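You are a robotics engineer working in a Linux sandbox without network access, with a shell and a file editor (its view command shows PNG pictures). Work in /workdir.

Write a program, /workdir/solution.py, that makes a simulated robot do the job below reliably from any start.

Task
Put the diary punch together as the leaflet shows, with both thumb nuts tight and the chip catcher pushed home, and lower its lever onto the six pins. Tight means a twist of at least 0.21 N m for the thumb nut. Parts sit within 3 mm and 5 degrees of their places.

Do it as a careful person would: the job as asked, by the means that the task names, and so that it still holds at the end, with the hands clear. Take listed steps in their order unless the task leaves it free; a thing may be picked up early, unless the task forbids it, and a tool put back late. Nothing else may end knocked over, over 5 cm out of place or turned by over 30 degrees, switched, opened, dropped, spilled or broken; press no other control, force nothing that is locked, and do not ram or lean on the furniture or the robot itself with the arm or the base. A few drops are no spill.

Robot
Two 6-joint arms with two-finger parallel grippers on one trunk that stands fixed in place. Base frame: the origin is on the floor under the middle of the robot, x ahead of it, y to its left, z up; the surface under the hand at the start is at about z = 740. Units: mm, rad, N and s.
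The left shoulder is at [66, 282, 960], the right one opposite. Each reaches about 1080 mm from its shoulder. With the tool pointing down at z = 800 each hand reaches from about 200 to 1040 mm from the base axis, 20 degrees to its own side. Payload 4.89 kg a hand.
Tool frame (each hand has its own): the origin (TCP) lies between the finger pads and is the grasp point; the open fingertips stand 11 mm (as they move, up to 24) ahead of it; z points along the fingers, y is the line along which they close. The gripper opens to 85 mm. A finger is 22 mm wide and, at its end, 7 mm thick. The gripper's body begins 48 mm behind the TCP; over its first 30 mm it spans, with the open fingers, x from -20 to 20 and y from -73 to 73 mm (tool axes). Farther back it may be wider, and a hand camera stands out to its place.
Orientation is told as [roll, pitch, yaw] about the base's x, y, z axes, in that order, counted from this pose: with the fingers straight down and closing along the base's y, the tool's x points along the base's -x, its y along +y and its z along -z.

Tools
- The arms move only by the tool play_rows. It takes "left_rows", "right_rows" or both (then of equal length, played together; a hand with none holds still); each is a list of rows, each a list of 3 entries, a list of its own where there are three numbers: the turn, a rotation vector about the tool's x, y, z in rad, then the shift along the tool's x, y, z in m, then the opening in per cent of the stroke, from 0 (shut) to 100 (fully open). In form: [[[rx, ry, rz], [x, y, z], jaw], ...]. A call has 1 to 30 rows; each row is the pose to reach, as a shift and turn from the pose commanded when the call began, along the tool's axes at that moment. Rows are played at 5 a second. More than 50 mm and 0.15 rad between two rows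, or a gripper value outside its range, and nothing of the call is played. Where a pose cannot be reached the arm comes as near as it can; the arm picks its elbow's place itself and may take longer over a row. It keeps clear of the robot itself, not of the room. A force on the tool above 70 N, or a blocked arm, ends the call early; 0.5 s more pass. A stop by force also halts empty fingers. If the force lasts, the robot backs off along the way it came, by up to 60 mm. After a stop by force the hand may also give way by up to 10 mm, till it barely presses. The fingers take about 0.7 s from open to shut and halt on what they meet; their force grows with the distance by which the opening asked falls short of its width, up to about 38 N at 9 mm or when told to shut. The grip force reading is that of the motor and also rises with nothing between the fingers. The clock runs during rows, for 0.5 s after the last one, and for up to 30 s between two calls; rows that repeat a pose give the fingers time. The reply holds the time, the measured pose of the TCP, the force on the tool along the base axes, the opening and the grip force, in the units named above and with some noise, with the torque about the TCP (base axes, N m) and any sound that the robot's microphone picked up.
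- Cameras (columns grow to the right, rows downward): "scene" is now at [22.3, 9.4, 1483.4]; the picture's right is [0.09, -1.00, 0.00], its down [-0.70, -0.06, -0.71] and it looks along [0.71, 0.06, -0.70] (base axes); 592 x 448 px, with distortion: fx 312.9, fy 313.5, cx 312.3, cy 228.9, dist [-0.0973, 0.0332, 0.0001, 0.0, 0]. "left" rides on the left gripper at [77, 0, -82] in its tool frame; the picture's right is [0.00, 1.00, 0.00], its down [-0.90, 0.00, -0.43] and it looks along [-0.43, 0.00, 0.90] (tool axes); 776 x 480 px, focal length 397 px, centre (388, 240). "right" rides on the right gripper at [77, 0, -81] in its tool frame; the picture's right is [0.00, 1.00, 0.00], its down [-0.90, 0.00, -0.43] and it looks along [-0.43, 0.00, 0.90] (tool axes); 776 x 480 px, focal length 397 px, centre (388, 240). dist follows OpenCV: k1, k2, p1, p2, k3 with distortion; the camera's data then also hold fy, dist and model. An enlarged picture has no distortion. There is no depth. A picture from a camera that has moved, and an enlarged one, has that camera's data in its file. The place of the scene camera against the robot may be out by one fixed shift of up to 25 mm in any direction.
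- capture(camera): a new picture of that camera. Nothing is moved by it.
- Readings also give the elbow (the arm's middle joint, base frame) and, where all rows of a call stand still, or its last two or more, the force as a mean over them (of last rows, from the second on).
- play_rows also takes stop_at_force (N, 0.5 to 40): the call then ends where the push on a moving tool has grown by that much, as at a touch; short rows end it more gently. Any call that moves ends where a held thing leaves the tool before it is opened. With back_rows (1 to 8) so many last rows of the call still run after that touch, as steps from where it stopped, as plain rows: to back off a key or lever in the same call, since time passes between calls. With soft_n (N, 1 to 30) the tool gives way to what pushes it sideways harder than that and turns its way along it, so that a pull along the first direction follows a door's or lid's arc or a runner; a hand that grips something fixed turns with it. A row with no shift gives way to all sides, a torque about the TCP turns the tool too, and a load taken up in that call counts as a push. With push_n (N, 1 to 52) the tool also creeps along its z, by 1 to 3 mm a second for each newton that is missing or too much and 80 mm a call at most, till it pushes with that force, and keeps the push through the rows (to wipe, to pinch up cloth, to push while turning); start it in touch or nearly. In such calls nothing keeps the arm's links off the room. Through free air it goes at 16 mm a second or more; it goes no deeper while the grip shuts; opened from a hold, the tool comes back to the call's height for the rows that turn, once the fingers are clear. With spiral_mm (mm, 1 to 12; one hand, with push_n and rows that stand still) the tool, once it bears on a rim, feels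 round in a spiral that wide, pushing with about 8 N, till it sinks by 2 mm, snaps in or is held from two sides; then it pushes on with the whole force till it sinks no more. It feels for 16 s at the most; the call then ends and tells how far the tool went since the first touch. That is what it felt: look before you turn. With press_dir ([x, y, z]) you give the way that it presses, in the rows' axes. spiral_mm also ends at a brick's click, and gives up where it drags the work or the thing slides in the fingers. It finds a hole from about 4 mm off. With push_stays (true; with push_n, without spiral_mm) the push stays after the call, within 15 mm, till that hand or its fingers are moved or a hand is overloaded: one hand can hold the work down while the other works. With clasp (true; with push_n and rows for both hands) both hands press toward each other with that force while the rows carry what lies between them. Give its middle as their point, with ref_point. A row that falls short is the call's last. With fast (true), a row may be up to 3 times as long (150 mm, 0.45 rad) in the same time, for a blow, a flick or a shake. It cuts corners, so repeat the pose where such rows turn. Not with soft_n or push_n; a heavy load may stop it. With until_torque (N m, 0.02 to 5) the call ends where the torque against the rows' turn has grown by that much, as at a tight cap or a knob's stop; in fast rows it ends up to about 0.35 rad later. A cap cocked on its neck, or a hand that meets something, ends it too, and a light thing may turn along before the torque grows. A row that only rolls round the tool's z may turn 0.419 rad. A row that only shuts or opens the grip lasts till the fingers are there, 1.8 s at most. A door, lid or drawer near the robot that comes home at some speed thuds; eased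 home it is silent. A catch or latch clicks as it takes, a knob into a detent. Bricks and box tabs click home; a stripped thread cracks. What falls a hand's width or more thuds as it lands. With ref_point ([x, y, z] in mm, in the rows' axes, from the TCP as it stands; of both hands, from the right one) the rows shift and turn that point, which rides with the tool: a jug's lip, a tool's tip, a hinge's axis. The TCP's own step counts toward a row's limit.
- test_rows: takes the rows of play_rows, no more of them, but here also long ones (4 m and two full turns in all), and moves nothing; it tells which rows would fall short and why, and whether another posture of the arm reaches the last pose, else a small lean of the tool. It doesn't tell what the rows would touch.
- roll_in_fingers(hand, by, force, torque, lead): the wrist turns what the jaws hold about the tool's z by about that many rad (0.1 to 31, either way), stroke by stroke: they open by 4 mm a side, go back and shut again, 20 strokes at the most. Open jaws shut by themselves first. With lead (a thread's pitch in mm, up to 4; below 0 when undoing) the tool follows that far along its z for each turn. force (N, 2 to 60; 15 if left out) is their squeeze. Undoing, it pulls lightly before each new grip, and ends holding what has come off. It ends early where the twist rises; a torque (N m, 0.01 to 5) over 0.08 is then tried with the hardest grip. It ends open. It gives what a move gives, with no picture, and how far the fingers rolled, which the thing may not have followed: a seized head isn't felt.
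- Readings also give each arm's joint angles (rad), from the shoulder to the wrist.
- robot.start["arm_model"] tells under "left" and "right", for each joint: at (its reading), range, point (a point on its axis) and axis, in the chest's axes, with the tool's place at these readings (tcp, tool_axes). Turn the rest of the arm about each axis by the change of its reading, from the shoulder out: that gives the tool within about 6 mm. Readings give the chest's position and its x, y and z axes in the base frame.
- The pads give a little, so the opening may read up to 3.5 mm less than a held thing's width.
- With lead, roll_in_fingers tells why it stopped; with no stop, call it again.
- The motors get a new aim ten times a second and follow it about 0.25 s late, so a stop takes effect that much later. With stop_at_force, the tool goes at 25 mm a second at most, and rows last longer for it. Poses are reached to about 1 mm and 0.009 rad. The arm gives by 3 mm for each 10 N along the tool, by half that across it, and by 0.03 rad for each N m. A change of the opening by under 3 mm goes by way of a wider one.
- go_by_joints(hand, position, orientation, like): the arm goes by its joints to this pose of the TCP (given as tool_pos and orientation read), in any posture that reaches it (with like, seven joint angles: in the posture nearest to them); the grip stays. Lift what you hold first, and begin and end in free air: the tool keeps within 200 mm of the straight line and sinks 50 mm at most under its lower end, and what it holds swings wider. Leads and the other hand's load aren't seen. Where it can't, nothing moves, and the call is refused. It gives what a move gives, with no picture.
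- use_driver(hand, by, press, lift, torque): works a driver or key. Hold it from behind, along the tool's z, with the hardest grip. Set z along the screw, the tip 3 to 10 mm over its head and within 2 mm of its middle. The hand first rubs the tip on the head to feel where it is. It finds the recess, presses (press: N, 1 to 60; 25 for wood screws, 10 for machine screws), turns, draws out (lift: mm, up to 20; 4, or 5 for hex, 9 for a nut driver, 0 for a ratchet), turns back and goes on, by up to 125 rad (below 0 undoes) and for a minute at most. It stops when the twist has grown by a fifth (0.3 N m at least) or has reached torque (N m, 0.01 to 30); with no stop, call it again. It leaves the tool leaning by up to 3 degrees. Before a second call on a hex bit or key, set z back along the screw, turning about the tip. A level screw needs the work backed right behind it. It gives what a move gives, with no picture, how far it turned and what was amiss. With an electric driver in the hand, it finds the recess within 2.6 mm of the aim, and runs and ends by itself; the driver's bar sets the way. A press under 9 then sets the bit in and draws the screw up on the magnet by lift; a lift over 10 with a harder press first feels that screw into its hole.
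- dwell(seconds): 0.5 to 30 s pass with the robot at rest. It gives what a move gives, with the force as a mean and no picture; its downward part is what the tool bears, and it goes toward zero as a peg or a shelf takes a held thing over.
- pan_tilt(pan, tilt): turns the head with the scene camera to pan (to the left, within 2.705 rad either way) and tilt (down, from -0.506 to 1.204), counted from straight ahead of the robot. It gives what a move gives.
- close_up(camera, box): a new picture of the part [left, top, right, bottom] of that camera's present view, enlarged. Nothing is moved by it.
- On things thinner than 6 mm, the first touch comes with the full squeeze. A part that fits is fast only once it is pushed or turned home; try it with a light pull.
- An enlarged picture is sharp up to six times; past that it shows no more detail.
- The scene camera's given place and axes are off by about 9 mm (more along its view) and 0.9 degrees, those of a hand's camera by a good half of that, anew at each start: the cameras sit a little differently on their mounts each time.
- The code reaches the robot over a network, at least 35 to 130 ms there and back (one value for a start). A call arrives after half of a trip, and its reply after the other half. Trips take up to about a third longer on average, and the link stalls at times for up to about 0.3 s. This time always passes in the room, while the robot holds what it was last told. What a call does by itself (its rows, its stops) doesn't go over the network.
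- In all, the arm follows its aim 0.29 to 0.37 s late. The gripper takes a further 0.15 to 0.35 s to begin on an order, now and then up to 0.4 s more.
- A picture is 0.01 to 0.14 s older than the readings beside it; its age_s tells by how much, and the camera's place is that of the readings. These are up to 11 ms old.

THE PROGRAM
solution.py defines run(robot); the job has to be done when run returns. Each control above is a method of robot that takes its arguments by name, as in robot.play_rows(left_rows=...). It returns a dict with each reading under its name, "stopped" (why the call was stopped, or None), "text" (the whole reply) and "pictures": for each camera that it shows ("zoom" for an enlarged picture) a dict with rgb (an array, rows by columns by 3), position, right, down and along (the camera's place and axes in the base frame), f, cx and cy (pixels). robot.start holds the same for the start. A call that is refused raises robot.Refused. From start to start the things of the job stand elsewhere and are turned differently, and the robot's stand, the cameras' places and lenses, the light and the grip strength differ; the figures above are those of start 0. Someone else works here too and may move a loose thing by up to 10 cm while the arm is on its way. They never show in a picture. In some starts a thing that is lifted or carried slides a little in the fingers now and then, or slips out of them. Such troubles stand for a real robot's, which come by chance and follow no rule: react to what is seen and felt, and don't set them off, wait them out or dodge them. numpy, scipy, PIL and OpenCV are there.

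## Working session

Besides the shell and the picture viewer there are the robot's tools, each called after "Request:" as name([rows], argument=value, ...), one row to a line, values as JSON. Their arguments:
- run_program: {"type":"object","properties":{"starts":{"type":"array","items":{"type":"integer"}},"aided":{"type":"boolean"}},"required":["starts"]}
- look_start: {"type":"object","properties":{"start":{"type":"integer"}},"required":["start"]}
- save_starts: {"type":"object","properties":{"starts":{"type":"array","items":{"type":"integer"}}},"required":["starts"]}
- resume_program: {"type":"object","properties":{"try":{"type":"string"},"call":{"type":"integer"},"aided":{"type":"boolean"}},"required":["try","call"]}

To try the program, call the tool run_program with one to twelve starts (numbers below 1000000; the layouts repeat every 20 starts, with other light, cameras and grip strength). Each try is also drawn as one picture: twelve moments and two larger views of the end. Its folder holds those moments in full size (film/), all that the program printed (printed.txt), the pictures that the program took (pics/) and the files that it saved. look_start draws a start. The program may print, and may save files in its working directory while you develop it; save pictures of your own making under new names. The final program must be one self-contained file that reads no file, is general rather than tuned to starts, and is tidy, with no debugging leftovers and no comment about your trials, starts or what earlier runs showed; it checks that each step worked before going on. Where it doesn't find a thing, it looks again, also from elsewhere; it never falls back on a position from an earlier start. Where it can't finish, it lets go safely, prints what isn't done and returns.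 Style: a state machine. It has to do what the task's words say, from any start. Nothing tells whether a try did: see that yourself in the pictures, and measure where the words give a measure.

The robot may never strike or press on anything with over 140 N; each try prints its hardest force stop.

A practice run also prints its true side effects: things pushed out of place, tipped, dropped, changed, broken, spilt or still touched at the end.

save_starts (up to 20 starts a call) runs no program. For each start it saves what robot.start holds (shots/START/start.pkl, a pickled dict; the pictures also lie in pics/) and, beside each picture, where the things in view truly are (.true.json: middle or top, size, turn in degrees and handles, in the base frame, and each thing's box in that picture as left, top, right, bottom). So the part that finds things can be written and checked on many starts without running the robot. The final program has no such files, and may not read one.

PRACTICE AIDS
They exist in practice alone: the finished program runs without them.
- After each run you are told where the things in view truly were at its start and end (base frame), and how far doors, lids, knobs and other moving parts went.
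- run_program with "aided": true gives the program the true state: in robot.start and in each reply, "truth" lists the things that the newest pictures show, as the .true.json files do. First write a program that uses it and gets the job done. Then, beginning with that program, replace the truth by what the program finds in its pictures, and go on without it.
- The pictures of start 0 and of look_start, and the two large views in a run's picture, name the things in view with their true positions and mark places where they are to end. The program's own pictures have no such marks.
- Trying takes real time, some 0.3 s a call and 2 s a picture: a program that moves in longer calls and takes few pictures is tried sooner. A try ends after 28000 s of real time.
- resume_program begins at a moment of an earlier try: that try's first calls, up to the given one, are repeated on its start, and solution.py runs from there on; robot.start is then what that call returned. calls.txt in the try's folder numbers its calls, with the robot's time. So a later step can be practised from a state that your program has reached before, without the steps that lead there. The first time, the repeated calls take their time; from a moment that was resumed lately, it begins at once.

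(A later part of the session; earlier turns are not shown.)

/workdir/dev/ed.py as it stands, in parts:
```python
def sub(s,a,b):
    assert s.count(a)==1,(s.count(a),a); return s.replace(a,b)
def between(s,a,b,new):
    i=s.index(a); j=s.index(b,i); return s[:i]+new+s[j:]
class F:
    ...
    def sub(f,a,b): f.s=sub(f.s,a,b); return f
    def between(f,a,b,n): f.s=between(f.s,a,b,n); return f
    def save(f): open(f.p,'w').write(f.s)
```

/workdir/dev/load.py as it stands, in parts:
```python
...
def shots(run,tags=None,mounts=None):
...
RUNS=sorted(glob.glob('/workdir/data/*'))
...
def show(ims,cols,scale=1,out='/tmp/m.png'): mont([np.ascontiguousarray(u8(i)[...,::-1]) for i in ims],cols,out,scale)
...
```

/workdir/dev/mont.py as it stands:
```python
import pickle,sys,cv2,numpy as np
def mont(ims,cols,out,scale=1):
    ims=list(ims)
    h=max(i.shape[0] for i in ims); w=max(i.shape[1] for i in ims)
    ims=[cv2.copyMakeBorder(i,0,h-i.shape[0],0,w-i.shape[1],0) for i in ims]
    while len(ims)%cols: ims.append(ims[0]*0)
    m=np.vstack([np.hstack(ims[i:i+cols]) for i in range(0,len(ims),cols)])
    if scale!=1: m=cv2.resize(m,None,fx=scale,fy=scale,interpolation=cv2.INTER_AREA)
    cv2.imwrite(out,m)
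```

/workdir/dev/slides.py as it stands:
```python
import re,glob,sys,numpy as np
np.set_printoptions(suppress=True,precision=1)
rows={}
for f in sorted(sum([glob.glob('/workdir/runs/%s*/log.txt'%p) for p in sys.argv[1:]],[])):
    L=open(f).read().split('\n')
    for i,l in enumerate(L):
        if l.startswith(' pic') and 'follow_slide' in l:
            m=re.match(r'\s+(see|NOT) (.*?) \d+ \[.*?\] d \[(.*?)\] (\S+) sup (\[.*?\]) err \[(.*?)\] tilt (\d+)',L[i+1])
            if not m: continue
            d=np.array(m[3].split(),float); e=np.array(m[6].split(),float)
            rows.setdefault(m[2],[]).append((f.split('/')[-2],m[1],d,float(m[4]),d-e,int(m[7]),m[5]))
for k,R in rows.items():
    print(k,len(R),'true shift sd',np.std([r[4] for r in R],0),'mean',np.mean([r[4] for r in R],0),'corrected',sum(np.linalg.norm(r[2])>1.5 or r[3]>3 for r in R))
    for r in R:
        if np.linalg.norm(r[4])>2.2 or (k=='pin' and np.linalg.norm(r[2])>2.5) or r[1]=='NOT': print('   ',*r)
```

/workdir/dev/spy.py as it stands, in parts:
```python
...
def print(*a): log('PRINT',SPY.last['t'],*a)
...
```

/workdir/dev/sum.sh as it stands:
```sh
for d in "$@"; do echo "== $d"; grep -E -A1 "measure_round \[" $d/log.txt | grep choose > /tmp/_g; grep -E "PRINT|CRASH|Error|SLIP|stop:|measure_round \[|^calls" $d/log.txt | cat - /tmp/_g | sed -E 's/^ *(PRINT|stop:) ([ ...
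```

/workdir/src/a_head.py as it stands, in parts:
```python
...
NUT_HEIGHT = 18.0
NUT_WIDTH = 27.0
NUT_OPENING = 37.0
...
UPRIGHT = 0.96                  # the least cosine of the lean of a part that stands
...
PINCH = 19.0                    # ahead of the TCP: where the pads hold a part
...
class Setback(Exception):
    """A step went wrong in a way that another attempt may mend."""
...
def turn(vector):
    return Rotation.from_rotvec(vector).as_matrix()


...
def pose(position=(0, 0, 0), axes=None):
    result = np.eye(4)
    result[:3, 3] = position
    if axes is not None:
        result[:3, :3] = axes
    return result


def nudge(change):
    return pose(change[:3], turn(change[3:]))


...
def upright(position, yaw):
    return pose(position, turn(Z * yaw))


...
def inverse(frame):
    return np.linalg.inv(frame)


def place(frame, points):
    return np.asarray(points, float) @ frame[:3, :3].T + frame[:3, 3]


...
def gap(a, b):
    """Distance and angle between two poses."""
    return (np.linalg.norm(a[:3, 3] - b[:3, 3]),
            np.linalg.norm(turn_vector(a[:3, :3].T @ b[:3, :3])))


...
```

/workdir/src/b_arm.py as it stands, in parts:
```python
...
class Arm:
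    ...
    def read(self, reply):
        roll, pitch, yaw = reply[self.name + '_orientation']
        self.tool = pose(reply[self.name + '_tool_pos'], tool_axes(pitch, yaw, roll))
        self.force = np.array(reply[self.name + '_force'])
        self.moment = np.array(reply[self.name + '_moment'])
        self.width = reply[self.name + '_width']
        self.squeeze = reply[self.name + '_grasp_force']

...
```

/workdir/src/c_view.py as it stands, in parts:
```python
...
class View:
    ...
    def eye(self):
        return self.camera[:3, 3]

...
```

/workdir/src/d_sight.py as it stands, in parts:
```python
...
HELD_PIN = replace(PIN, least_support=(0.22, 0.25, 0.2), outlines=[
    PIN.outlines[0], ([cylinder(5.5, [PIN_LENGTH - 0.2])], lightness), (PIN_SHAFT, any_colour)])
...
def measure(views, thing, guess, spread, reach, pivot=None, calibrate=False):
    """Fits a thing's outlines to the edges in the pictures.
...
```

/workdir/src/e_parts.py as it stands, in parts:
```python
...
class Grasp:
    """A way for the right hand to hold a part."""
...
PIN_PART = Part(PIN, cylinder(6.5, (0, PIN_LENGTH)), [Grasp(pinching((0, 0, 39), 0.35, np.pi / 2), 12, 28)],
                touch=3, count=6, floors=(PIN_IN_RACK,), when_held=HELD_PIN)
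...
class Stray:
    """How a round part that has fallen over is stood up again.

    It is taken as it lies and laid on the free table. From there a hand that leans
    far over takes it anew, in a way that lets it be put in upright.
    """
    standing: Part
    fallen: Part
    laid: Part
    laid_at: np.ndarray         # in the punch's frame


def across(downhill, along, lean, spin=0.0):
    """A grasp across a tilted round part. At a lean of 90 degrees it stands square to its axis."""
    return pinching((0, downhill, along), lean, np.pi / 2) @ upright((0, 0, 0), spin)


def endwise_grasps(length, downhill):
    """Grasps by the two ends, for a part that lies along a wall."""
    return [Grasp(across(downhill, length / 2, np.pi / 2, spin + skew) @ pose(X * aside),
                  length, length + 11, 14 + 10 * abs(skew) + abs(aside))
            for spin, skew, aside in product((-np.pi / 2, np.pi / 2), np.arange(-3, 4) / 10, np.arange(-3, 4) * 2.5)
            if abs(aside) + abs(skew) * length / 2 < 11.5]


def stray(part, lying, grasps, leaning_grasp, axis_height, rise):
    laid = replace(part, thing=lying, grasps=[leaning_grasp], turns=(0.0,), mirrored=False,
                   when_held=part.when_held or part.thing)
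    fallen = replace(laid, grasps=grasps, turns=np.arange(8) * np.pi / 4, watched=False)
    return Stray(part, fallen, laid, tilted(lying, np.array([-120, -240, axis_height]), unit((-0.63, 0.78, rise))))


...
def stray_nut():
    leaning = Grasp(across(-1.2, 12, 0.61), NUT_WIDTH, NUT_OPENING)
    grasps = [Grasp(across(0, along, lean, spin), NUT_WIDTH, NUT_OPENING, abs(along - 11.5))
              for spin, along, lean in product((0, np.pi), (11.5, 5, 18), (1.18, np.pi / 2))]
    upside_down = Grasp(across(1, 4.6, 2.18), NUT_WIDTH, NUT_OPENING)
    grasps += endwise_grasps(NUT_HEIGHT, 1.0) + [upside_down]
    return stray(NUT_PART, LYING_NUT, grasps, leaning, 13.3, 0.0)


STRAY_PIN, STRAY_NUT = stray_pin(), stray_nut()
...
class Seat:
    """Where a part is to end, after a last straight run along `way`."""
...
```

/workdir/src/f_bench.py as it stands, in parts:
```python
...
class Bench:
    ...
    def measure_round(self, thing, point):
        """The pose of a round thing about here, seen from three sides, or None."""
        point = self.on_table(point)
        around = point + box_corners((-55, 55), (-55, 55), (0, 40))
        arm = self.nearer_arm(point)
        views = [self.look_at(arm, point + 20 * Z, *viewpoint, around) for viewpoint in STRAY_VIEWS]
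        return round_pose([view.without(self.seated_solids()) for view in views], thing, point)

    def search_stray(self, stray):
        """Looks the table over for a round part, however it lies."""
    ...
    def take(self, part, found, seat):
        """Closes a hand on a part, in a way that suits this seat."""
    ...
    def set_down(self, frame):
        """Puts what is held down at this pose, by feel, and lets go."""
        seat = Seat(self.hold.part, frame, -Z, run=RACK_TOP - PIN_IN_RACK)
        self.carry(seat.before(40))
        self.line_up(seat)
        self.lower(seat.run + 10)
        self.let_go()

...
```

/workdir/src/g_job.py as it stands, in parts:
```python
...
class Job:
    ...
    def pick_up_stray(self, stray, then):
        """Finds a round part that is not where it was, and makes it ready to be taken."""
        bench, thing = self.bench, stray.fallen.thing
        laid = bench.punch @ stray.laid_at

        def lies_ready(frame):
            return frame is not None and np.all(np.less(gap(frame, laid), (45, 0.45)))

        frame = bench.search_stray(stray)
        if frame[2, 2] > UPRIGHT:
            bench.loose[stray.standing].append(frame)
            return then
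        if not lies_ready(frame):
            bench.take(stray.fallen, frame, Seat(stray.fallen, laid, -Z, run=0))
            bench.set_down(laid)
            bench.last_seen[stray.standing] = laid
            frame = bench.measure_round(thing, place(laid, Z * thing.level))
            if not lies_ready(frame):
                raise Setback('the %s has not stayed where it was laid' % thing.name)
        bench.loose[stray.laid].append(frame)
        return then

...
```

```bash
cd /workdir && cat dev/build.sh && cat > /tmp/e.py <<'EOF'
exec(open('dev/ed.py').read())
F('src/e_parts.py').sub('''    upside_down = Grasp(across(1, 4.6, 2.18), NUT_WIDTH, NUT_OPENING)
    grasps += endwise_grasps(NUT_HEIGHT, 1.0) + [upside_down]
''','''    upside_down = [Grasp(across(1, 4.6, 2.18), NUT_WIDTH, NUT_OPENING),
                   Grasp(across(0, 10, np.pi), NUT_WIDTH, NUT_OPENING)]
    grasps += endwise_grasps(NUT_HEIGHT, 1.0) + upside_down
''').sub('''    It is taken as it lies and laid on the free table. From there a hand that leans
    far over takes it anew, in a way that lets it be put in upright.
    """
    standing: Part
    fallen: Part
    laid: Part
    laid_at: np.ndarray         # in the punch's frame
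''','''    It is taken as it lies and laid on the free table. From there a hand that leans
    far over takes it anew, in a way that lets it be put in upright.
    """
    standing: Part
    fallen: Part
    laid: Part
    laid_at: np.ndarray         # in the punch's frame

    def stages(self, frame, punch):
        """The poses that it is put down in. Turning it from its head to its side takes room."""
        laid, middle = punch @ self.laid_at, pose(Z * self.laid.thing.level)
        on_its_head = laid @ middle @ pose(axes=turn(-X * np.pi / 2)) @ inverse(middle)
        if lies_near(frame, laid):
            return []
        if frame[2, 2] < -0.9 and gap(frame, on_its_head)[0] > 45:
            return [on_its_head, laid]
        return [laid]


def lies_near(frame, goal):
    """Whether a round part lies about here, and points about this way."""
    return frame is not None and gap(frame, goal)[0] < 45 and frame[:3, 2] @ goal[:3, 2] > 0.9
''').save()
F('src/g_job.py').between('''        laid = bench.punch @ stray.laid_at
''','''        bench.loose[stray.laid].append(frame)
''','''        frame = bench.search_stray(stray)
        if frame[2, 2] > UPRIGHT:
            bench.loose[stray.standing].append(frame)
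            return then
        for goal in stray.stages(frame, bench.punch):
            bench.take(stray.fallen, frame, Seat(stray.fallen, goal, -Z, run=0))
            bench.set_down(goal)
            bench.last_seen[stray.standing] = goal
            frame = bench.measure_round(thing, place(goal, Z * thing.level))
            if not lies_near(frame, goal):
                raise Setback('the %s has not stayed where it was laid' % thing.name)
''').save()
EOF
cat dev/ed.py; python3 /tmp/e.py; sed -n '/def pick_up_stray/,/def set_nut_on/p' src/g_job.py; sh dev/sum.sh data/026_start{6,9,12,15} 2>/dev/null || for s in 6 9 12 15; do sh dev/sum.sh data/026_start$s; done; python3 dev/slides.py 026 | tail -20
```

```text
cd /workdir; cat src/[a-g]_*.py > solution.py; [ "$1" = spy ] && cat dev/spy.py >> solution.py; [ -n "$2" ] && cat $2 >> solution.py; python3 -c "import ast;ast.parse(open('solution.py').read())"; wc -l solution.py
def sub(s,a,b):
    assert s.count(a)==1,(s.count(a),a); return s.replace(a,b)
def between(s,a,b,new):
    i=s.index(a); j=s.index(b,i); return s[:i]+new+s[j:]
class F:
    def __init__(f,p): f.p='/workdir/src/'+p; f.s=open(f.p).read()
    def sub(f,a,b): f.s=sub(f.s,a,b); return f
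    def between(f,a,b,n): f.s=between(f.s,a,b,n); return f
    def save(f): open(f.p,'w').write(f.s)
    def pick_up_stray(self, stray, then):
        """Finds a round part that is not where it was, and makes it ready to be taken."""
        bench, thing = self.bench, stray.fallen.thing
        laid = bench.punch @ stray.laid_at

        def lies_ready(frame):
            return frame is not None and np.all(np.less(gap(frame, laid), (45, 0.45)))

        frame = bench.search_stray(stray)
        if frame[2, 2] > UPRIGHT:
            bench.loose[stray.standing].append(frame)
            return then
        if not lies_ready(frame):
            bench.take(stray.fallen, frame, Seat(stray.fallen, laid, -Z, run=0))
            bench.set_down(laid)
            bench.last_seen[stray.standing] = laid
            frame = bench.measure_round(thing, place(laid, Z * thing.level))
            if not lies_ready(frame):
                raise Setback('the %s has not stayed where it was laid' % thing.name)
        bench.loose[stray.laid].append(frame)
        return then

    def set_nut_on(self):
== data/026_start6
calls 480 cpu 110.374822545
196.9 PRINT the thumb nut is no longer where it was seen.
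219.2 PRINT dropped on purpose.
239.3 grasp right yaw 0.50 0.50 w 27.0 cost 0.0 reach 365 134
239.3 meas (([ 600.6, -126.9, 749.1]), [0.0, 0.0, 1.0]) 
430.4 grasp right yaw 0.59 2.25 w 27.0 cost 0.0 reach 139 223
430.4 meas (([736.2, -65.5, 752.9]), [0.83, 0.55, 0.01]) 
496.1 grasp right yaw 2.25 1.57 w 27.0 cost 0.0 reach 286 61
496.1 meas (([ 695.6, -192.9, 753.2]), [-0.63, 0.78, -0.01]) 
732.3 PRINT dropped on purpose.
769.6 stop:  2 (right hand): it sank and bears again, or is held from two sides
789.7 PRINT dropped on purpose.
826.2 stop:  2 (right hand): it sank and bears again, or is held from two sides
892.2 grasp right yaw 1.57 1.57 w 12 cost 0.0 reach 95 75
892.2 meas (([ 853.9, -159.8, 783.1]), [0.0, 0.0, 1.0]) 
949.4 grasp right yaw -1.04 2.25 w 11 cost 0.0 reach 51 219
949.4 meas (([ 863.6, -135.1, 764.7]), [0.5, -0.86, 0.06]) 
1016.9 grasp right yaw 2.25 1.57 w 12 cost 0.0 reach 283 114
1016.9 meas (([ 707.4, -203.8, 745.4]), [-0.63, 0.78, 0.03]) 
1117.2 PRINT The punch is together and its lever is down.
== data/026_start9
calls 492 cpu 74.40354293200001
181.7 PRINT dropped on purpose.
262.5 PRINT the part slipped out of the fingers.
262.5 SLIP [815.1, -29.0, 835.8] 26.1 9
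396.9 grasp right yaw 0.50 0.50 w 27.0 cost 0.0 reach 223 51
396.9 meas (([738. , -77.1, 749.3]), [0.0, 0.0, 1.0]) 
653.5 PRINT dropped on purpose.
700.2 PRINT dropped on purpose.
771.3 grasp right yaw -0.39 -0.89 w 9 cost 2.1 reach 72 255
771.3 meas (([ 926.8, -117.5, 746.5]), [-0.92, 0.38, 0.01]) 
821.7 grasp right yaw 2.26 1.58 w 12 cost 0.0 reach 284 106
821.7 meas (([ 707.8, -203.8, 746. ]), [-0.64, 0.77, 0.03]) 
870.2 stop:  2 (right hand): it sank and bears again, or is held from two sides
893.8 grasp right yaw 1.57 1.58 w 12 cost 0.0 reach 89 82
893.8 meas (([ 858.6, -158.8, 783.1]), [0.0, 0.0, 1.0]) 
990.3 PRINT The punch is together and its lever is down.
== data/026_start12
calls 546 cpu 102.04279341
195.1 PRINT dropped on purpose.
205.9 PRINT the fingers met something on the way to the thumb nut.
224.4 grasp right yaw 0.50 0.50 w 27.0 cost 0.0 reach 244 133
224.4 meas (([ 767.2, -214.8, 748.7]), [0.0, 0.0, 1.0]) 
390.2 PRINT the right arm fell short of a pose.
448.3 grasp right yaw 0.50 0.50 w 27.0 cost 0.0 reach 253 52
448.3 meas (([ 745.3, -173.8, 748.5]), [0.0, 0.0, 1.0]) 
686.5 PRINT dropped on purpose.
736.1 PRINT dropped on purpose.
816.6 stop:  2 (right hand): it sank and bears again, or is held from two sides
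837.1 grasp right yaw -0.27 -0.89 w 11 cost 4.6 reach 18 224
837.1 meas (([ 930.9, -192.5, 745.3]), [-0.96, 0.26, 0.03]) 
892.9 grasp right yaw 2.25 1.57 w 12 cost 0.0 reach 287 107
892.9 meas (([ 705.2, -208.5, 745.5]), [-0.63, 0.78, 0.02]) 
936.5 stop:  2 (right hand): it sank and bears again, or is held from two sides
960.0 stop:  2 (right hand): it sank and bears again, or is held from two sides
962.0 PRINT the pin does not go in.
1018.6 meas (([ 704.1, -207. , 745.1]), [-0.61, 0.79, 0.02]) 
1083.2 stop:  2 (right hand): it sank and bears again, or is held from two sides
1103.6 grasp right yaw 1.57 1.57 w 12 cost 0.0 reach 91 82
1103.6 meas (([ 849.3, -124.8, 782.8]), [0.0, 0.0, 1.0]) 
1215.5 PRINT The punch is together and its lever is down.
== data/026_start15
calls 446 cpu 75.06149924
191.3 PRINT dropped on purpose.
373.2 grasp right yaw 0.50 0.50 w 27.0 cost 0.0 reach 287 51
373.2 meas (([ 742.9, -325.4, 748.7]), [0.0, 0.0, 1.0]) 
623.8 PRINT dropped on purpose.
689.3 PRINT dropped on purpose.
719.5 stop:  2 (right hand): it sank and bears again, or is held from two sides
772.3 grasp right yaw 1.57 1.57 w 12 cost 0.0 reach 88 75
772.3 meas (([ 860.1, -157.2, 782. ]), [0.0, 0.0, 1.0]) 
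827.6 grasp right yaw -1.30 2.25 w 11 cost 0.0 reach 43 219
827.6 meas (([ 874.3, -139.9, 764.2]), [0.27, -0.96, 0.02]) 
896.1 grasp right yaw 2.25 1.57 w 12 cost 0.0 reach 285 113
896.1 meas (([ 706.6, -205.5, 745.7]), [-0.63, 0.78, 0.02]) 
1002.0 PRINT The punch is together and its lever is down.
chip catcher 5 true shift sd [0.2 0.3 0.5] mean [ 0.6 -0.2 -0.4] corrected 2
die plate 5 true shift sd [0.3 0.2 0.4] mean [ 0.1 -0.1 -0.5] corrected 0
pin guide 5 true shift sd [0.3 0.4 0.5] mean [ 0.1 -0.4 -0.7] corrected 0
thumb nut 9 true shift sd [0.3 0.4 0.6] mean [0.2 0.1 0.2] corrected 1
pin 26 true shift sd [0.4 1.5 1. ] mean [-0.1  0.  -0.4] corrected 4
    026_start12 NOT [-0.5 -0.2 -0.4] 1.2 [-0.9 -0.1  0. ] 2 [0.2, 0.67, 0.78]
    026_start12 see [ 0.6  2.6 -0.6] 0.2 [ 0.5 -6.8  1.6] 10 [0.38, 0.43, 0.58]
    026_start15 see [ 0.1  1.9 -1.5] 3.6 [-0.3  1.3 -2.5] 3 [0.81, 0.8, 0.6]
    026_start6 see [ 0.  -0.4 -3.2] 0.6 [ 0.  -0.4 -4.3] 0 [0.87, 0.55, 0.69]
    026_start9 NOT [-0.6  1.  -0.9] 0.6 [-0.6  1.  -1.3] 2 [0.21, 0.8, 0.67]Traceback (most recent call last):
  File "/tmp/e.py", line 2, in <module>
    F('src/e_parts.py').sub('''    upside_down = Grasp(across(1, 4.6, 2.18), NUT_WIDTH, NUT_OPENING)
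    ~^^^^^^^^^^^^^^^^^^
  File "<string>", line 6, in __init__
FileNotFoundError: [Errno 2] No such file or directory: '/workdir/src/src/e_parts.py'
```

```bash
cd /workdir && sed -i "s#F('src/#F('#" /tmp/e.py && python3 /tmp/e.py; sed -n '/def pick_up_stray/,/def set_nut_on/p' src/g_job.py; awk '$0~/ t 3[5-9][0-9]\./,0' data/026_start12/log.txt | head -40 | cut -c1-230; echo ...; grep -n "" data/026_start12/log.txt | sed -n '/892.9 measure_round/,/1018.6/p' | cut -c1-230; cat dev/spy.py
```

```text
    def pick_up_stray(self, stray, then):
        """Finds a round part that is not where it was, and makes it ready to be taken."""
        bench, thing = self.bench, stray.fallen.thing
        frame = bench.search_stray(stray)
        if frame[2, 2] > UPRIGHT:
            bench.loose[stray.standing].append(frame)
            return then
        for goal in stray.stages(frame, bench.punch):
            bench.take(stray.fallen, frame, Seat(stray.fallen, goal, -Z, run=0))
            bench.set_down(goal)
            bench.last_seen[stray.standing] = goal
            frame = bench.measure_round(thing, place(goal, Z * thing.level))
            if not lies_near(frame, goal):
                raise Setback('the %s has not stayed where it was laid' % thing.name)
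        bench.loose[stray.laid].append(frame)
        return then

    def set_nut_on(self):
 pic 34 call 187 t 397.3 SET_NUT examine right
    see thumb nut 1 [815.2 -28.7 805. ] d [ 0.  -0.6 -0.2] 0.0 sup [0.91, 1.0] err [ 0.2 -0.7  0. ] tilt 0
 pic 35 call 189 t 399.3 SET_NUT examine right
    see thumb nut 1 [815.1 -29.  804.6] d [-0.1 -0.9 -0.6] 0.0 sup [0.92, 1.0] err [ 0.1 -1.  -0.4] tilt 0
     stroke 26.0 9.3 [ 0.3  0.7 -0.5] 0.01 True
   425.9 twist_nut 0.46 40.7
 pic 36 call 209 t 432.7 TIGHTEN_NUT examine right
    see thumb nut 1 [814.4 -28.9 805.8] d [-0.8 -0.8  0.6] 0.0 sup [0.82, 1.0] err [-0.6 -0.9  0.8] tilt 0
 pic 37 call 211 t 436.3 STRAY_NUT overview right
 pic 38 call 213 t 440.7 STRAY_NUT measure_round right
 pic 39 call 215 t 444.4 STRAY_NUT measure_round right
 pic 40 call 217 t 448.3 STRAY_NUT measure_round right
    see thumb nut 145 [ 745.2 -173.4  739.3] d [-0.4  0.4 10.1] 1.6 sup [0.8, 0.75, 0.03] err [-0.8  0.6 -0.7] tilt 0
    see thumb nut 1 [ 745.3 -173.8  739.5] d [-0.  -0.1  0.2] 0.0 sup [0.74, 0.76, 0.04] err [-0.7  0.2 -0.5] tilt 0
   448.3 measure_round [ 745.2 -174.4  759.2] (array([ 745.3, -173.8,  748.5]), [0.0, 0.0, 1.0]) [([746.0, -174.0, 749.0], 0)]
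   448.3 choose_grasp right yaw 0.50 0.50 w 27.0 cost 0.0 reach 253 52
 pic 41 call 219 t 469.1 SET_NUT sight_again right
    see thumb nut 1 [ 745.8 -174.1  739.5] d [ 0.5 -0.3  0. ] 0.6 sup [0.87, 0.96] err [-0.2 -0.1 -0.5] tilt 0
 pic 42 call 222 t 473.3 SET_NUT sight_again right
    see thumb nut 1 [ 746.3 -173.6  739.6] d [0.5 0.6 0.1] 0.8 sup [0.78, 0.98] err [ 0.3  0.4 -0.4] tilt 0
   475.2 take thumb nut w 27.2 41.2
 pic 43 call 226 t 482.6 SET_NUT follow_slide right
    see thumb nut 1 [783.1 127.4 839.4] d [-0.6 -0.6  1.1] 0.4 sup [0.93, 1.0] err [-0.9 -0.6  0.4] tilt 0
   491.5 push_home True [ 0.  -0.6  6.8] [-0.5  0.8  1.1]
 pic 44 call 235 t 494.9 SET_NUT examine right
    see thumb nut 1 [814.9 126.9 812.7] d [ 0.1 -0.9  7.5] 0.0 sup [0.94, 0.86] err [-0.1 -1.1  0.7] tilt 0
     stroke 27.5 11.3 [-1.9  4.8 -0.6] 0.03 False
     stroke 27.5 11.2 [-1.1  2.2 -0.3] 0.02 False
     stroke 26.6 10.6 [-0.6  2.2  2.4] 0.04 False
     stroke 26.0 5.8 [-1.9  2.  -0.4] 0.04 False
     stroke 26.6 8.0 [-3.7  1.1  1.9] 0.04 False
     stroke 27.5 11.5 [-0.4  4.4  2.3] 0.02 False
     stroke 27.7 14.5 [-3.8  3.2 -0.3] 0.06 False
     stroke 27.5 11.3 [-1.2  0.4  0.1] 0.0 False
     stroke 26.1 9.1 [-2.3 -2.4  0.9] 0.02 False
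     stroke 26.9 7.0 [0.1 1.1 0.3] 0.0 False
     stroke 27.7 11.7 [0.5 0.  0. ] -0.01 False
     stroke 28.1 12.9 [0.  1.1 1.8] 0.04 False
     stroke 26.0 8.2 [-0.2 -0.1  0.1] -0.15 True
   631.8 twist_nut 0.48 40.9
...
224:   892.9 measure_round [ 695.6 -190.5  746.2] (array([ 705.2, -208.5,  745.5]), [-0.63, 0.78, 0.02]) [([849.0, -124.0, 782.0], 0), ([706.0, -209.0, 745.0], 88)]
225:   892.9 choose_grasp right yaw 2.25 1.57 w 12 cost 0.0 reach 287 107
226: pic 73 call 429 t 908.4 PINS sight_again right
227:    see pin 1 [ 720.5 -227.   744.9] d [ 0.6 -0.3  0. ] 0.0 sup [0.61, 0.71] err [ 14.5 -18.    6.9] tilt 88
228: pic 74 call 432 t 912.5 PINS sight_again right
229:    see pin 1 [ 720.6 -226.7  745. ] d [0.  0.3 0.1] 0.1 sup [0.78, 0.77] err [ 14.6 -17.7   7. ] tilt 88
230:   914.4 take pin w 11.7 41.2
231: pic 75 call 436 t 921.8 PINS follow_slide right
232:    NOT pin 1 [783.4  21.9 829.6] d [-0.5 -0.2 -0.4] 1.2 sup [0.2, 0.67, 0.78] err [ 0.4 -0.1 -0.4] tilt 2
233:    see pin 18 [783.4  26.2 826.8] d [-0.5 -8.5 -9. ] 18.4 sup [0.37, 0.75, 0.76] err [ 0.4  4.2 -3.2] tilt 2
234:   stop: 936.5 stopped in row 2 (right hand): it sank and bears again, or is held from two sides; the commanded pose is now t
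235:   936.5 search_hole SPIRAL [814.7  -5.6 848.5]
236:   938.5 push_home False [ 0.8  0.8 20.2] [ 0.1 -0.1 -0.2]
237: pic 76 call 446 t 942.5 PINS follow_slide right
238:    see pin 1 [784.1  23.4 829.8] d [ 0.6  2.6 -0.6] 0.2 sup [0.38, 0.43, 0.58] err [ 0.1  9.4 -2.2] tilt 10
239:   stop: 960.0 stopped in row 2 (right hand): it sank and bears again, or is held from two sides; the commanded pose is now t
240:   960.0 search_hole SPIRAL [815.1  -8.9 849.7]
241:   962.0 push_home False [ 0.1 -0.6 20.4] [ 1.1 -0.2 -0.2]
242:PRINT 962.0 Setback in "put the pins in": the pin does not go in.
243: pic 77 call 467 t 991.0 PINS examine left
244:    NOT pin 1 [815.1  21.2 788.5] d [ 0.  -0.1 -0.2] 0.0 sup [0.04, 0.34] err [ -0.9 -19.8  -0.5] tilt 0
245:    NOT pin 6 [815.1  21.2 788.5] d [ 0.  -0.1 -0.2] 0.0 sup [0.04, 0.34] err [ -0.9 -19.8  -0.5] tilt 0
246: pic 78 call 469 t 993.7 PINS examine left
247:    NOT pin 1 [814.6  21.4 785.3] d [-0.5  0.1 -3.4] 0.0 sup [0.12, 0.17] err [ -1.4 -19.6  -3.7] tilt 0
248:    NOT pin 6 [814.2  21.4 786.6] d [-0.9  0.1 -2.1] 0.0 sup [0.14, 0.19] err [ -1.8 -19.6  -2.4] tilt 0
249: pic 79 call 471 t 997.7 PINS examine left
250:    NOT pin 1 [815.8  21.4 791.3] d [0.7 0.  2.6] 0.0 sup [0.13, 0.17] err [ -0.2 -19.6   2.3] tilt 0
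251:    NOT pin 6 [814.6  21.4 806.5] d [-0.5  0.  17.8] 0.0 sup [0.07, 0.34] err [ -1.4 -19.6  17.5] tilt 0
252: pic 80 call 474 t 1006.5 STRAY_PIN overview right
253: pic 81 call 476 t 1010.8 STRAY_PIN measure_round right
254: pic 82 call 478 t 1014.7 STRAY_PIN measure_round right
255: pic 83 call 480 t 1018.6 STRAY_PIN measure_round right


# ---- development logging
import pickle, builtins, traceback, time
np.set_printoptions(suppress=True,precision=1,linewidth=200)
META=[]; LOG=open('log.txt','w')
def log(*a): builtins.print(*a,file=LOG,flush=True)
def print(*a): log('PRINT',SPY.last['t'],*a)
class Spy:
    def __init__(s,r): s.r=r; s.start=r.start; s.Refused=r.Refused; s.last=r.start; s.n=0; s.job=None; s.truth=[]
    def __getattr__(s,n):
        f=getattr(s.r,n)
        def g(**k):
            s.n+=1
            r=f(**k); before=s.last
            if 't' in r: s.last=r
            if 'left the tool' in (r.get('stopped') or ''):
                h=[x for x in('left','right') if x+'_rows' in k][0]; log('   SLIP',[f.name for f in traceback.extract_stack()[-6:-2]],before['t'],before[h+'_tool_pos'],before[h+'_width'],'->',r['t'],r[h+'_tool_pos'],r[h+'_width'],len(k[h+'_rows']))
            st=r.get('stopped')
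            if st and 'changed by' not in st and 'torque grew' not in st: log('   stop:',r['t'],st[:110])
            ex=[l for l in r['text'].split('\n') if 'sound' in l or 'heard' in l or 'thud' in l or 'click' in l or 'crack' in l]
            if ex: log('   sound:',s.last['t'],ex)
            if n in('capture','close_up'):
                p=list(r['pictures'].values())[0]; s.truth=r.get('truth',[])
                tag=s.job.state.name+' '+'/'.join(f.name for f in traceback.extract_stack()[:-1] if f.name in('calibrate','overview','measure_round','sight_again','follow_slide','examine','lever_angle'))
                arm=[a for a in s.job.bench.arms if a.name==k['camera']]
                META.append(dict(tag=tag,cam=k['camera'],mount=arm[0].mount.copy() if arm else None,pic={a:b for a,b in p.items() if a!='rgb'},truth=s.truth,read={a:b for a,b in s.last.items() if a not in('pictures','text','truth','arm_model')}))
                log(' pic',len(META)-1,'call',s.n,'t',s.last['t'],tag,k['camera'])
            return r
        return g
TRUE={'chip catcher':'chip catcher','die plate':'die plate','pin guide':'pin guide','thumb nut':'thumb nut','pin':'punch pin'}
def error(thing,F):
    best=None
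    for t in SPY.truth:
        if t['name']==TRUE.get(thing.name):
            c=np.array([*t['centre'][:2],t['foot_top_z'][0]])
            if 'catch' in t['name']: c=c+11*turn(Z*np.radians(t['yaw']+90))[:,0]
            if best is None or np.linalg.norm(F[:3,3]-c)<np.linalg.norm(best[0]): best=(F[:3,3]-c,t.get('tilt'))
    return '' if best is None else 'err %s tilt %s'%best
def best_sighting(views,thing,guesses,spread,reach,pivot=None):
    ss=[measure(views,thing,g,spread,reach,pivot) for g in guesses]
    b=max(filter(None,ss),key=lambda s:sum(s.support),default=None); s=b or max(ss,key=lambda s:sum(s.support))
    if b or 'overview' not in META[-1]['tag']:
        log('    see' if b else '    NOT',thing.name,len(ss),s.frame[:3,3],'d',s.frame[:3,3]-guesses[0][:3,3],'%.1f'%np.degrees(gap(s.frame,guesses[0])[1]),'sup',[round(float(x),2) for x in s.support],error(thing,s.frame))
    return b.frame if b else None
def wrap(cls,name,after):
    f=getattr(cls,name); static=isinstance(cls.__dict__[name],staticmethod)
    def g(*a,**k):
        r=f(*a,**k); log('  ',SPY.last['t'],name,*after(r,*a,**k)); return r
    setattr(cls,name,staticmethod(g) if static else g)
wrap(Bench,'calibrate',lambda r,b,a:(a.name,b.punch[:3,3],np.degrees(heading(b.punch))))
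wrap(Bench,'choose_grasp',lambda r,b,p,f,g:(r[0].name,'yaw %.2f %.2f'%(tool_yaw(r[1]@r[2].tool),tool_yaw(g@r[2].tool)),'w',r[2].width,'cost %.1f'%r[2].cost,'reach %.0f %.0f'%(r[0].spare_reach(b.raised(r[1]@r[2].tool)),r[0].spare_reach(b.raised(g@r[2].tool)))))
wrap(Bench,'measure_round',lambda r,b,th,p:(p,None if r is None else (place(r,Z*(23.5 if th.name=='pin' else 9)),r[:3,2].round(2).tolist()),[(t['centre'],t['tilt']) for t in SPY.truth if t['name']==TRUE[th.name] and t['centre'][2]<805]))
wrap(Bench,'take',lambda r,b,p,f,s:(p.thing.name,'w',b.hold.arm.width,b.hold.arm.squeeze))
wrap(Bench,'push_home',lambda r,b,s:(r,b.hold.frame[:3,3]-s.frame[:3,3],b.hold.arm.force))
wrap(Arm,'search_hole',lambda r,a,*k:('SPIRAL',a.tool[:3,3]))
wrap(Job,'twist_nut',lambda r,a,o:(r,a.squeeze))
wrap(Job,'lever_angle',lambda r,j,a,e:(r if r is None else np.degrees(r),))
_play=Arm.play
def play(a,poses,**o):
    r=_play(a,poses,**o)
    if 'until_torque' in o: log('     stroke',a.width,a.squeeze,a.force,a.moment[2],bool(r))
    return r
Arm.play=play
def run(robot):
    global SPY
    SPY=Spy(robot); t0=time.process_time()
    try:
        SPY.job=Job(SPY); SPY.job.run()
    except Exception: log('CRASH',traceback.format_exc()); builtins.print('CRASH')
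    finally: pickle.dump(META,open('meta.pkl','wb')); log('calls',SPY.n,'cpu',time.process_time()-t0)
```

```bash
cd /workdir && grep -n "" data/026_start12/log.txt | sed -n '/SET_NUT examine right/,/390.2/p' | head -40 | cut -c1-200; cat dev/t_pin.py dev/load.py; cat dev/slides.py
```

```text
88: pic 33 call 128 t 266.9 SET_NUT examine right
89:    NOT thumb nut 1 [815.3 -28.7 803.7] d [ 0.1 -0.5 -1.5] 0.0 sup [0.28, 0.15] err [ 0.3 -0.7 -8.3] tilt 0
90:    see thumb nut 3 [815.1 -28.8 812.2] d [-0.  -0.6  7. ] 0.0 sup [0.84, 1.0] err [ 0.1 -0.8  0.2] tilt 0
91:     stroke 27.4 11.0 [ 1.5 -2.8  0.8] 0.05 False
92:     stroke 27.7 11.7 [-0.6 -6.   3.1] 0.08 False
93:     stroke 28.0 14.5 [-1.4 -3.3  2.5] 0.04 False
94:     stroke 27.3 10.5 [-0.1 -3.   0.7] 0.0 False
95:     stroke 26.1 4.0 [ 0.1 -3.6  2.4] 0.02 False
96:     stroke 27.1 7.9 [ 3. -2.  0.] 0.03 False
97:     stroke 27.7 11.8 [-0.4 -2.9  0.3] 0.02 False
98:     stroke 28.0 14.9 [-1.2 -1.5  2.5] 0.05 False
99:     stroke 27.6 11.6 [-0.4 -2.3 -0.5] 0.07 False
100:     stroke 26.3 4.3 [-0.5 -2.9  1.9] 0.04 False
101:     stroke 26.9 7.4 [ 3.2 -1.1  0.5] 0.02 False
102:     stroke 27.7 12.4 [-3.9 -2.   2.7] -0.01 False
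103:     stroke 25.7 8.9 [4.5 0.1 0.3] 0.06 True
104:PRINT 390.2 Setback in "tighten the thumb nuts": the right arm fell short of a pose.
105: pic 34 call 187 t 397.3 SET_NUT examine right
106:    see thumb nut 1 [815.2 -28.7 805. ] d [ 0.  -0.6 -0.2] 0.0 sup [0.91, 1.0] err [ 0.2 -0.7  0. ] tilt 0
107: pic 35 call 189 t 399.3 SET_NUT examine right
108:    see thumb nut 1 [815.1 -29.  804.6] d [-0.1 -0.9 -0.6] 0.0 sup [0.92, 1.0] err [ 0.1 -1.  -0.4] tilt 0
109:     stroke 26.0 9.3 [ 0.3  0.7 -0.5] 0.01 True
110:   425.9 twist_nut 0.46 40.7
111: pic 36 call 209 t 432.7 TIGHTEN_NUT examine right
112:    see thumb nut 1 [814.4 -28.9 805.8] d [-0.8 -0.8  0.6] 0.0 sup [0.82, 1.0] err [-0.6 -0.9  0.8] tilt 0
113: pic 37 call 211 t 436.3 STRAY_NUT overview right
114: pic 38 call 213 t 440.7 STRAY_NUT measure_round right
115: pic 39 call 215 t 444.4 STRAY_NUT measure_round right
116: pic 40 call 217 t 448.3 STRAY_NUT measure_round right
117:    see thumb nut 145 [ 745.2 -173.4  739.3] d [-0.4  0.4 10.1] 1.6 sup [0.8, 0.75, 0.03] err [-0.8  0.6 -0.7] tilt 0
118:    see thumb nut 1 [ 745.3 -173.8  739.5] d [-0.  -0.1  0.2] 0.0 sup [0.74, 0.76, 0.04] err [-0.7  0.2 -0.5] tilt 0
119:   448.3 measure_round [ 745.2 -174.4  759.2] (array([ 745.3, -173.8,  748.5]), [0.0, 0.0, 1.0]) [([746.0, -174.0, 749.0], 0)]
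120:   448.3 choose_grasp right yaw 0.50 0.50 w 27.0 cost 0.0 reach 253 52
121: pic 41 call 219 t 469.1 SET_NUT sight_again right
122:    see thumb nut 1 [ 745.8 -174.1  739.5] d [ 0.5 -0.3  0. ] 0.6 sup [0.87, 0.96] err [-0.2 -0.1 -0.5] tilt 0
123: pic 42 call 222 t 473.3 SET_NUT sight_again right
124:    see thumb nut 1 [ 746.3 -173.6  739.6] d [0.5 0.6 0.1] 0.8 sup [0.78, 0.98] err [ 0.3  0.4 -0.4] tilt 0
125:   475.2 take thumb nut w 27.2 41.2
126: pic 43 call 226 t 482.6 SET_NUT follow_slide right
127:    see thumb nut 1 [783.1 127.4 839.4] d [-0.6 -0.6  1.1] 0.4 sup [0.93, 1.0] err [-0.9 -0.6  0.4] tilt 0
exec(open('/workdir/dev/load.py').read())
def pin_frame(h,a): return tilted(PIN,h,a)
def pin_pose(vs,n): return round_pose(vs,LYING_PIN,n)
def true_pin(t):
    c=np.array(t['centre']); y=np.radians(t['yaw']-90); k=np.radians(t['tilt'])
    a=np.array([np.cos(y)*np.sin(k),np.sin(y)*np.sin(k),np.cos(k)])
    c=c+[0,0,0.4]
    return pin_frame(c+a*(PIN.level-23.5),a) if t['tilt']>5 else pose(c-23.5*Z)
def true_pins(v): return [true_pin(t) for t in v.truth if t['name']=='punch pin']
def triples(runs):
    for r in runs:
        vs=shots(r,['STRAY_PIN measure_','STRAY_NUT measure_'])
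        for i in range(0,len(vs)-2,3): yield vs[i:i+3]
def flip(F): return pin_frame(place(F,6*Z)+[0,0,35*F[2,2]],F[:3,2]*(-1,-1,1))
def real_pins(vs):
    out=[]
    for F in true_pins(vs[1]):
        if F[2,2]<0.9:
            F=max([F,flip(F)],key=lambda G:sum(yellowness(v.colours([place(G,41*Z)])[0]) for v in vs))
        out.append(F)
    return out
def check(vs,F):
    t0=time.time(); near=place(F,41*Z)+np.random.normal(0,5,3); near[2]=740
    others=[place(G,cylinder(6.5,(35,48))) for G in real_pins(vs) if gap(F,G)[0]>3 and 14<np.linalg.norm((place(G,41*Z)-near)[:2])<60 and min(np.linalg.norm(v.pixels(place(G,41*Z))-v.pixels(place(F,41*Z)))/v.scale(near) for v in vs)>16]
    vs=[v.without(others) for v in vs]
    G=pin_pose(vs,near)
    if G is None: return '%s %s None'%(vs[0].run,place(F,23.5*Z))
    s=measure(vs,LYING_PIN,G,(.1,.1,.1,0,0,0),1)
    return '%s %s %s head err %s axis err %s sup %s %.1fs'%(vs[0].run,place(F,23.5*Z).round(),F[2,2].round(2),place(G,41*Z)-place(F,41*Z),G[:3,2]-F[:3,2],np.round(s.support,2),time.time()-t0)
def cases(runs):
    for vs in triples(runs):
        for F in real_pins(vs):
            if all(v.shows(v.pixels(place(F,[0*Z,50*Z]))[None]).all() for v in vs): yield vs,F
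import pickle,glob,os,sys,json,time,numpy as np
from PIL import Image
sys.path.insert(0,'/workdir/dev')
from mont import mont
for f in sorted(glob.glob('/workdir/src/[a-g]_*.py')):
    _s=open(f).read().replace("    return Sighting(thing, frame_at(state), support","    measure.debug = matches, misses(state), strengths; return Sighting(thing, frame_at(state), support")
    exec(compile(_s,f,'exec'))
def wrapped(a): return (a+np.pi)%(2*np.pi)-np.pi
np.set_printoptions(suppress=True,precision=2,linewidth=160)
class FakeArm:
    def __init__(s,name,read,mount):
        s.name=name; s.mount=mount
        r,p,y=read[name+'_orientation']; s.tool=pose(read[name+'_tool_pos'],tool_axes(p,y,r)); s.width=read[name+'_width']
def shots(run,tags=None,mounts=None):
    d=run if os.path.isdir(run) else glob.glob('/workdir/data/*'+run+'*')[0]
    meta=pickle.load(open(d+'/meta.pkl','rb'))
    files=[f for f in sorted(glob.glob(d+'/pics/*.png'),key=lambda f:int(os.path.basename(f).split('_')[0])) if not os.path.basename(f).startswith('000_')]
    if mounts is None and os.path.exists(d+'/mounts.pkl'): mounts=pickle.load(open(d+'/mounts.pkl','rb'))
    out=[]
    if not mounts:
        mounts={}
        for m in meta:
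            if m['cam']!='scene' and m['cam'] not in mounts: mounts[m['cam']]=inverse(FakeArm(m['cam'],m['read'],0).tool)@given_pose(m['pic'])
    for i,(m,f) in enumerate(zip(meta,files)):
        if tags and not any(m['tag'].startswith(t) for t in tags): continue
        p=dict(m['pic']); p['rgb']=np.array(Image.open(f).convert('RGB'))
        arm=None if m['cam']=='scene' else FakeArm(m['cam'],m['read'],m['mount'] if 'mount' in m else mounts[m['cam']])
        v=View(p,arm); v.tag=m['tag']; v.truth=m['truth']; v.arm=arm; v.cam=m['cam']; v.i=i; v.run=os.path.basename(d); v.picture=p
        out.append(v)
    return out
RUNS=sorted(glob.glob('/workdir/data/*'))
def u8(a): return np.clip(a,0,255).astype(np.uint8)
def show(ims,cols,scale=1,out='/tmp/m.png'): mont([np.ascontiguousarray(u8(i)[...,::-1]) for i in ims],cols,out,scale)
P0=upright([815,50,740],0)
def draw(v,thing,frame,im=None,col=(255,0,255)):
    im=u8(v.rgb).copy() if im is None else im
    for solids,_ in thing.outlines:
        p,n=trace(v,frame,solids)
        for q in v.pixels(place(frame,p)): cv2.circle(im,(int(round(q[0])),int(round(q[1]))),0,col,-1)
    return im
def resid(v,k=2,box=None):
    im=cv2.resize(u8(v.rgb),None,fx=k,fy=k,interpolation=cv2.INTER_CUBIC)
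    ms,miss,st=measure.debug; i=0
    for view,scale,points,normals,edges in ms:
        m=miss[i:i+len(points)]; i+=len(points)
        if view is not v: continue
        for e,n,d in zip(edges,normals,m):
            a=(e+n*d*scale+0.5)*k-0.5; b=a-n*d*10*k
            cv2.line(im,tuple(int(round(x)) for x in a),tuple(int(round(x)) for x in b),(255,255,0) if d<0 else (255,0,255),1)
    return im
NAMES={'chip catcher':'CATCHER','die plate':'DIE','pin guide':'GUIDE','thumb nut':'NUT','punch pin':'PIN'}
def truths(v,name):
    out=[]
    for t in v.truth:
        if t['name']!=name: continue
        T=upright([*t['centre'][:2],t['foot_top_z'][0]],np.radians(t['yaw']+90) if name not in('thumb nut','punch pin') else 0)
        if 'catch' in name:
            T=T@pose([11,0,0])
        out.append(T)
    return out
def axis_hit(v,z=740):
    r=v.camera[:3,2]; return v.eye+r*(z-v.eye[2])/r[2]
def crop(im,v,pt,r=60,size=240):
    c=v.pixels(pt); k=size/(2*r*v.scale(pt)); M=np.array([[k,0,size/2-k*c[0]],[0,k,size/2-k*c[1]]]); return cv2.warpAffine(im,M,(size,size),flags=cv2.INTER_LINEAR)
import re,glob,sys,numpy as np
np.set_printoptions(suppress=True,precision=1)
rows={}
for f in sorted(sum([glob.glob('/workdir/runs/%s*/log.txt'%p) for p in sys.argv[1:]],[])):
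    L=open(f).read().split('\n')
    for i,l in enumerate(L):
        if l.startswith(' pic') and 'follow_slide' in l:
            m=re.match(r'\s+(see|NOT) (.*?) \d+ \[.*?\] d \[(.*?)\] (\S+) sup (\[.*?\]) err \[(.*?)\] tilt (\d+)',L[i+1])
            if not m: continue
            d=np.array(m[3].split(),float); e=np.array(m[6].split(),float)
            rows.setdefault(m[2],[]).append((f.split('/')[-2],m[1],d,float(m[4]),d-e,int(m[7]),m[5]))
for k,R in rows.items():
    print(k,len(R),'true shift sd',np.std([r[4] for r in R],0),'mean',np.mean([r[4] for r in R],0),'corrected',sum(np.linalg.norm(r[2])>1.5 or r[3]>3 for r in R))
    for r in R:
        if np.linalg.norm(r[4])>2.2 or (k=='pin' and np.linalg.norm(r[2])>2.5) or r[1]=='NOT': print('   ',*r)
```

```bash
cd /workdir && sed -n '176,188p' data/026_start12/calls.txt | cut -c1-300; cat > /tmp/t.py <<'EOF'
exec(open('/workdir/dev/t_pin.py').read())
import re
ims=[]
for r in ['026_start12','026_start9']:
    vs=shots('/workdir/data/'+r,['PINS follow_slide'])
    for v in vs:
        if (r,v.i) in (('026_start12',75),('026_start12',76)) or r=='026_start9':
            ims.append(v.rgb)
print(len(ims))
show(ims[:2]+ims[-4:],3,0.6)
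EOF
python3 /tmp/t.py
```

```text
176 375.7 s play_rows
177 378.3 s play_rows
178 380.1 s play_rows
179 383.1 s play_rows
180 384.7 s play_rows
181 386.6 s play_rows
182 388.0 s play_rows
183 390.2 s play_rows
184 391.8 s play_rows
185 393.6 s play_rows
186 397.3 s play_rows
187 397.4 s close_up
188 399.3 s play_rows
8
```

View /tmp/m.png

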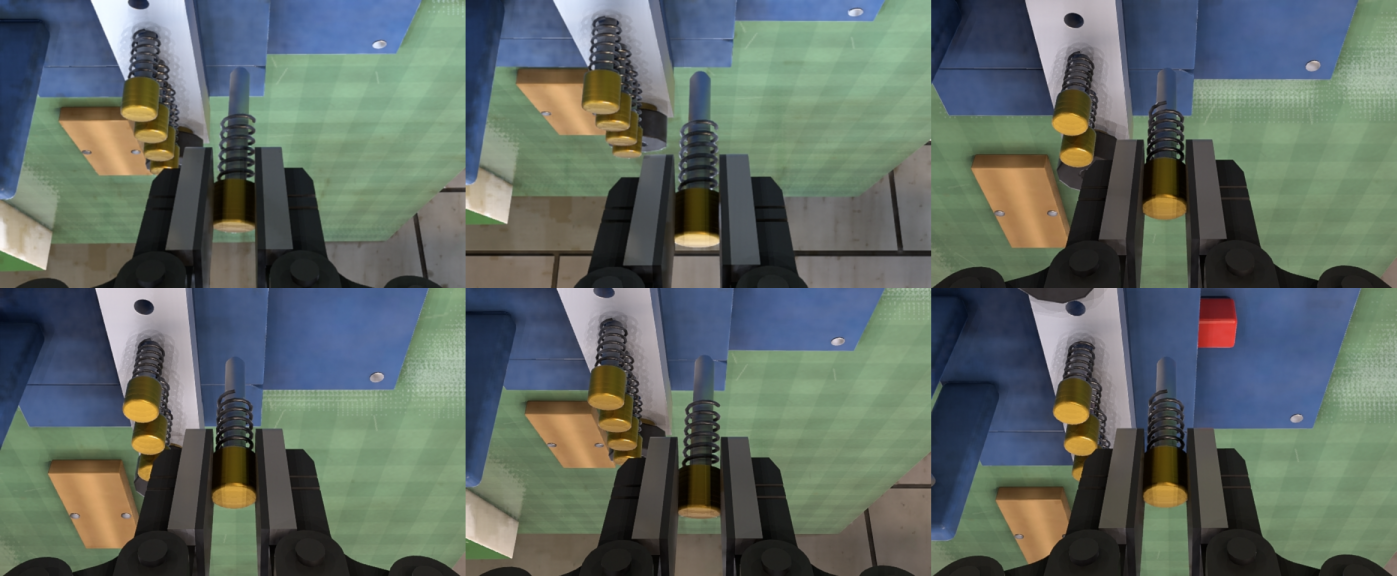

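```bash
cd /workdir && cat > dev/t_slide.py <<'EOF'
exec(open('/workdir/dev/t_pin.py').read())
from multiprocessing import Pool
runs=[r for r in RUNS if os.path.basename(r)[:3] in('018','020','021','023','025','026') and os.path.exists(r+'/meta.pkl')]
spread=(3,0.3,3,0.005,0.1,0.005)
slides=[nudge((x,0,z,0,t,0)) for x,z,t in product((-6,0,6),(0,6),(-0.2,0,0.2))]
def one(run):
    out=[]
    try: vs=shots(run,['PINS follow_slide'])
    except Exception as e: return out
    rng=np.random.default_rng(1)
    for v in vs:
        tool=v.arm.tool; pads=tool@pose(Z*PINCH)
        if abs(v.arm.width-12)>3: continue
        lean=np.arccos(-tool[2,2]); laid=lean>0.7
        g=STRAY_PIN.laid.grasps[0] if laid else PIN_PART.grasps[0]
        nom=tool@inverse(g.tool)
        ts=[t for t in v.truth if t['name']=='punch pin']
        if not ts: continue
        t=min(ts,key=lambda t:np.linalg.norm(np.array(t['centre'])-place(nom,23.5*Z)))
        c=np.array(t['centre'])
        if np.linalg.norm(c-place(nom,23.5*Z))>10: continue
        for k in range(4):
            s=np.eye(4) if k==0 else nudge((rng.uniform(-5,5),0,-rng.uniform(0,6),0,rng.uniform(-.2,.2),0))
            G=pads@s@inverse(pads)@nom
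            near=measure([v],HELD_PIN,G,spread,6,pads)
            far=[measure([v],HELD_PIN,pads@s2@inverse(pads)@G,spread,4,pads) for s2 in slides]
            def err(F): return np.hypot(*(place(F,23.5*Z)-c)[:2])+23.5*abs(np.arccos(min(F[2,2],1))-np.radians(t['tilt']))*0.7
            out.append(dict(run=v.run,i=v.i,k=k,laid=laid,e0=err(G),near=(near.support,err(near.frame),gap(near.frame,G)),far=[(f.support,err(f.frame),gap(f.frame,G)) for f in far]))
    return out
if __name__=='__main__':
    R=sum(Pool(os.cpu_count()).map(one,runs),[])
    pickle.dump(R,open('/tmp/slide.pkl','wb')); print(len(R),sum(r['laid'] for r in R))
EOF
nproc; time OMP_NUM_THREADS=1 python3 dev/t_slide.py
```

```text
2
420 4
real	2m33.026s
user	4m16.626s
sys	0m1.064s
```

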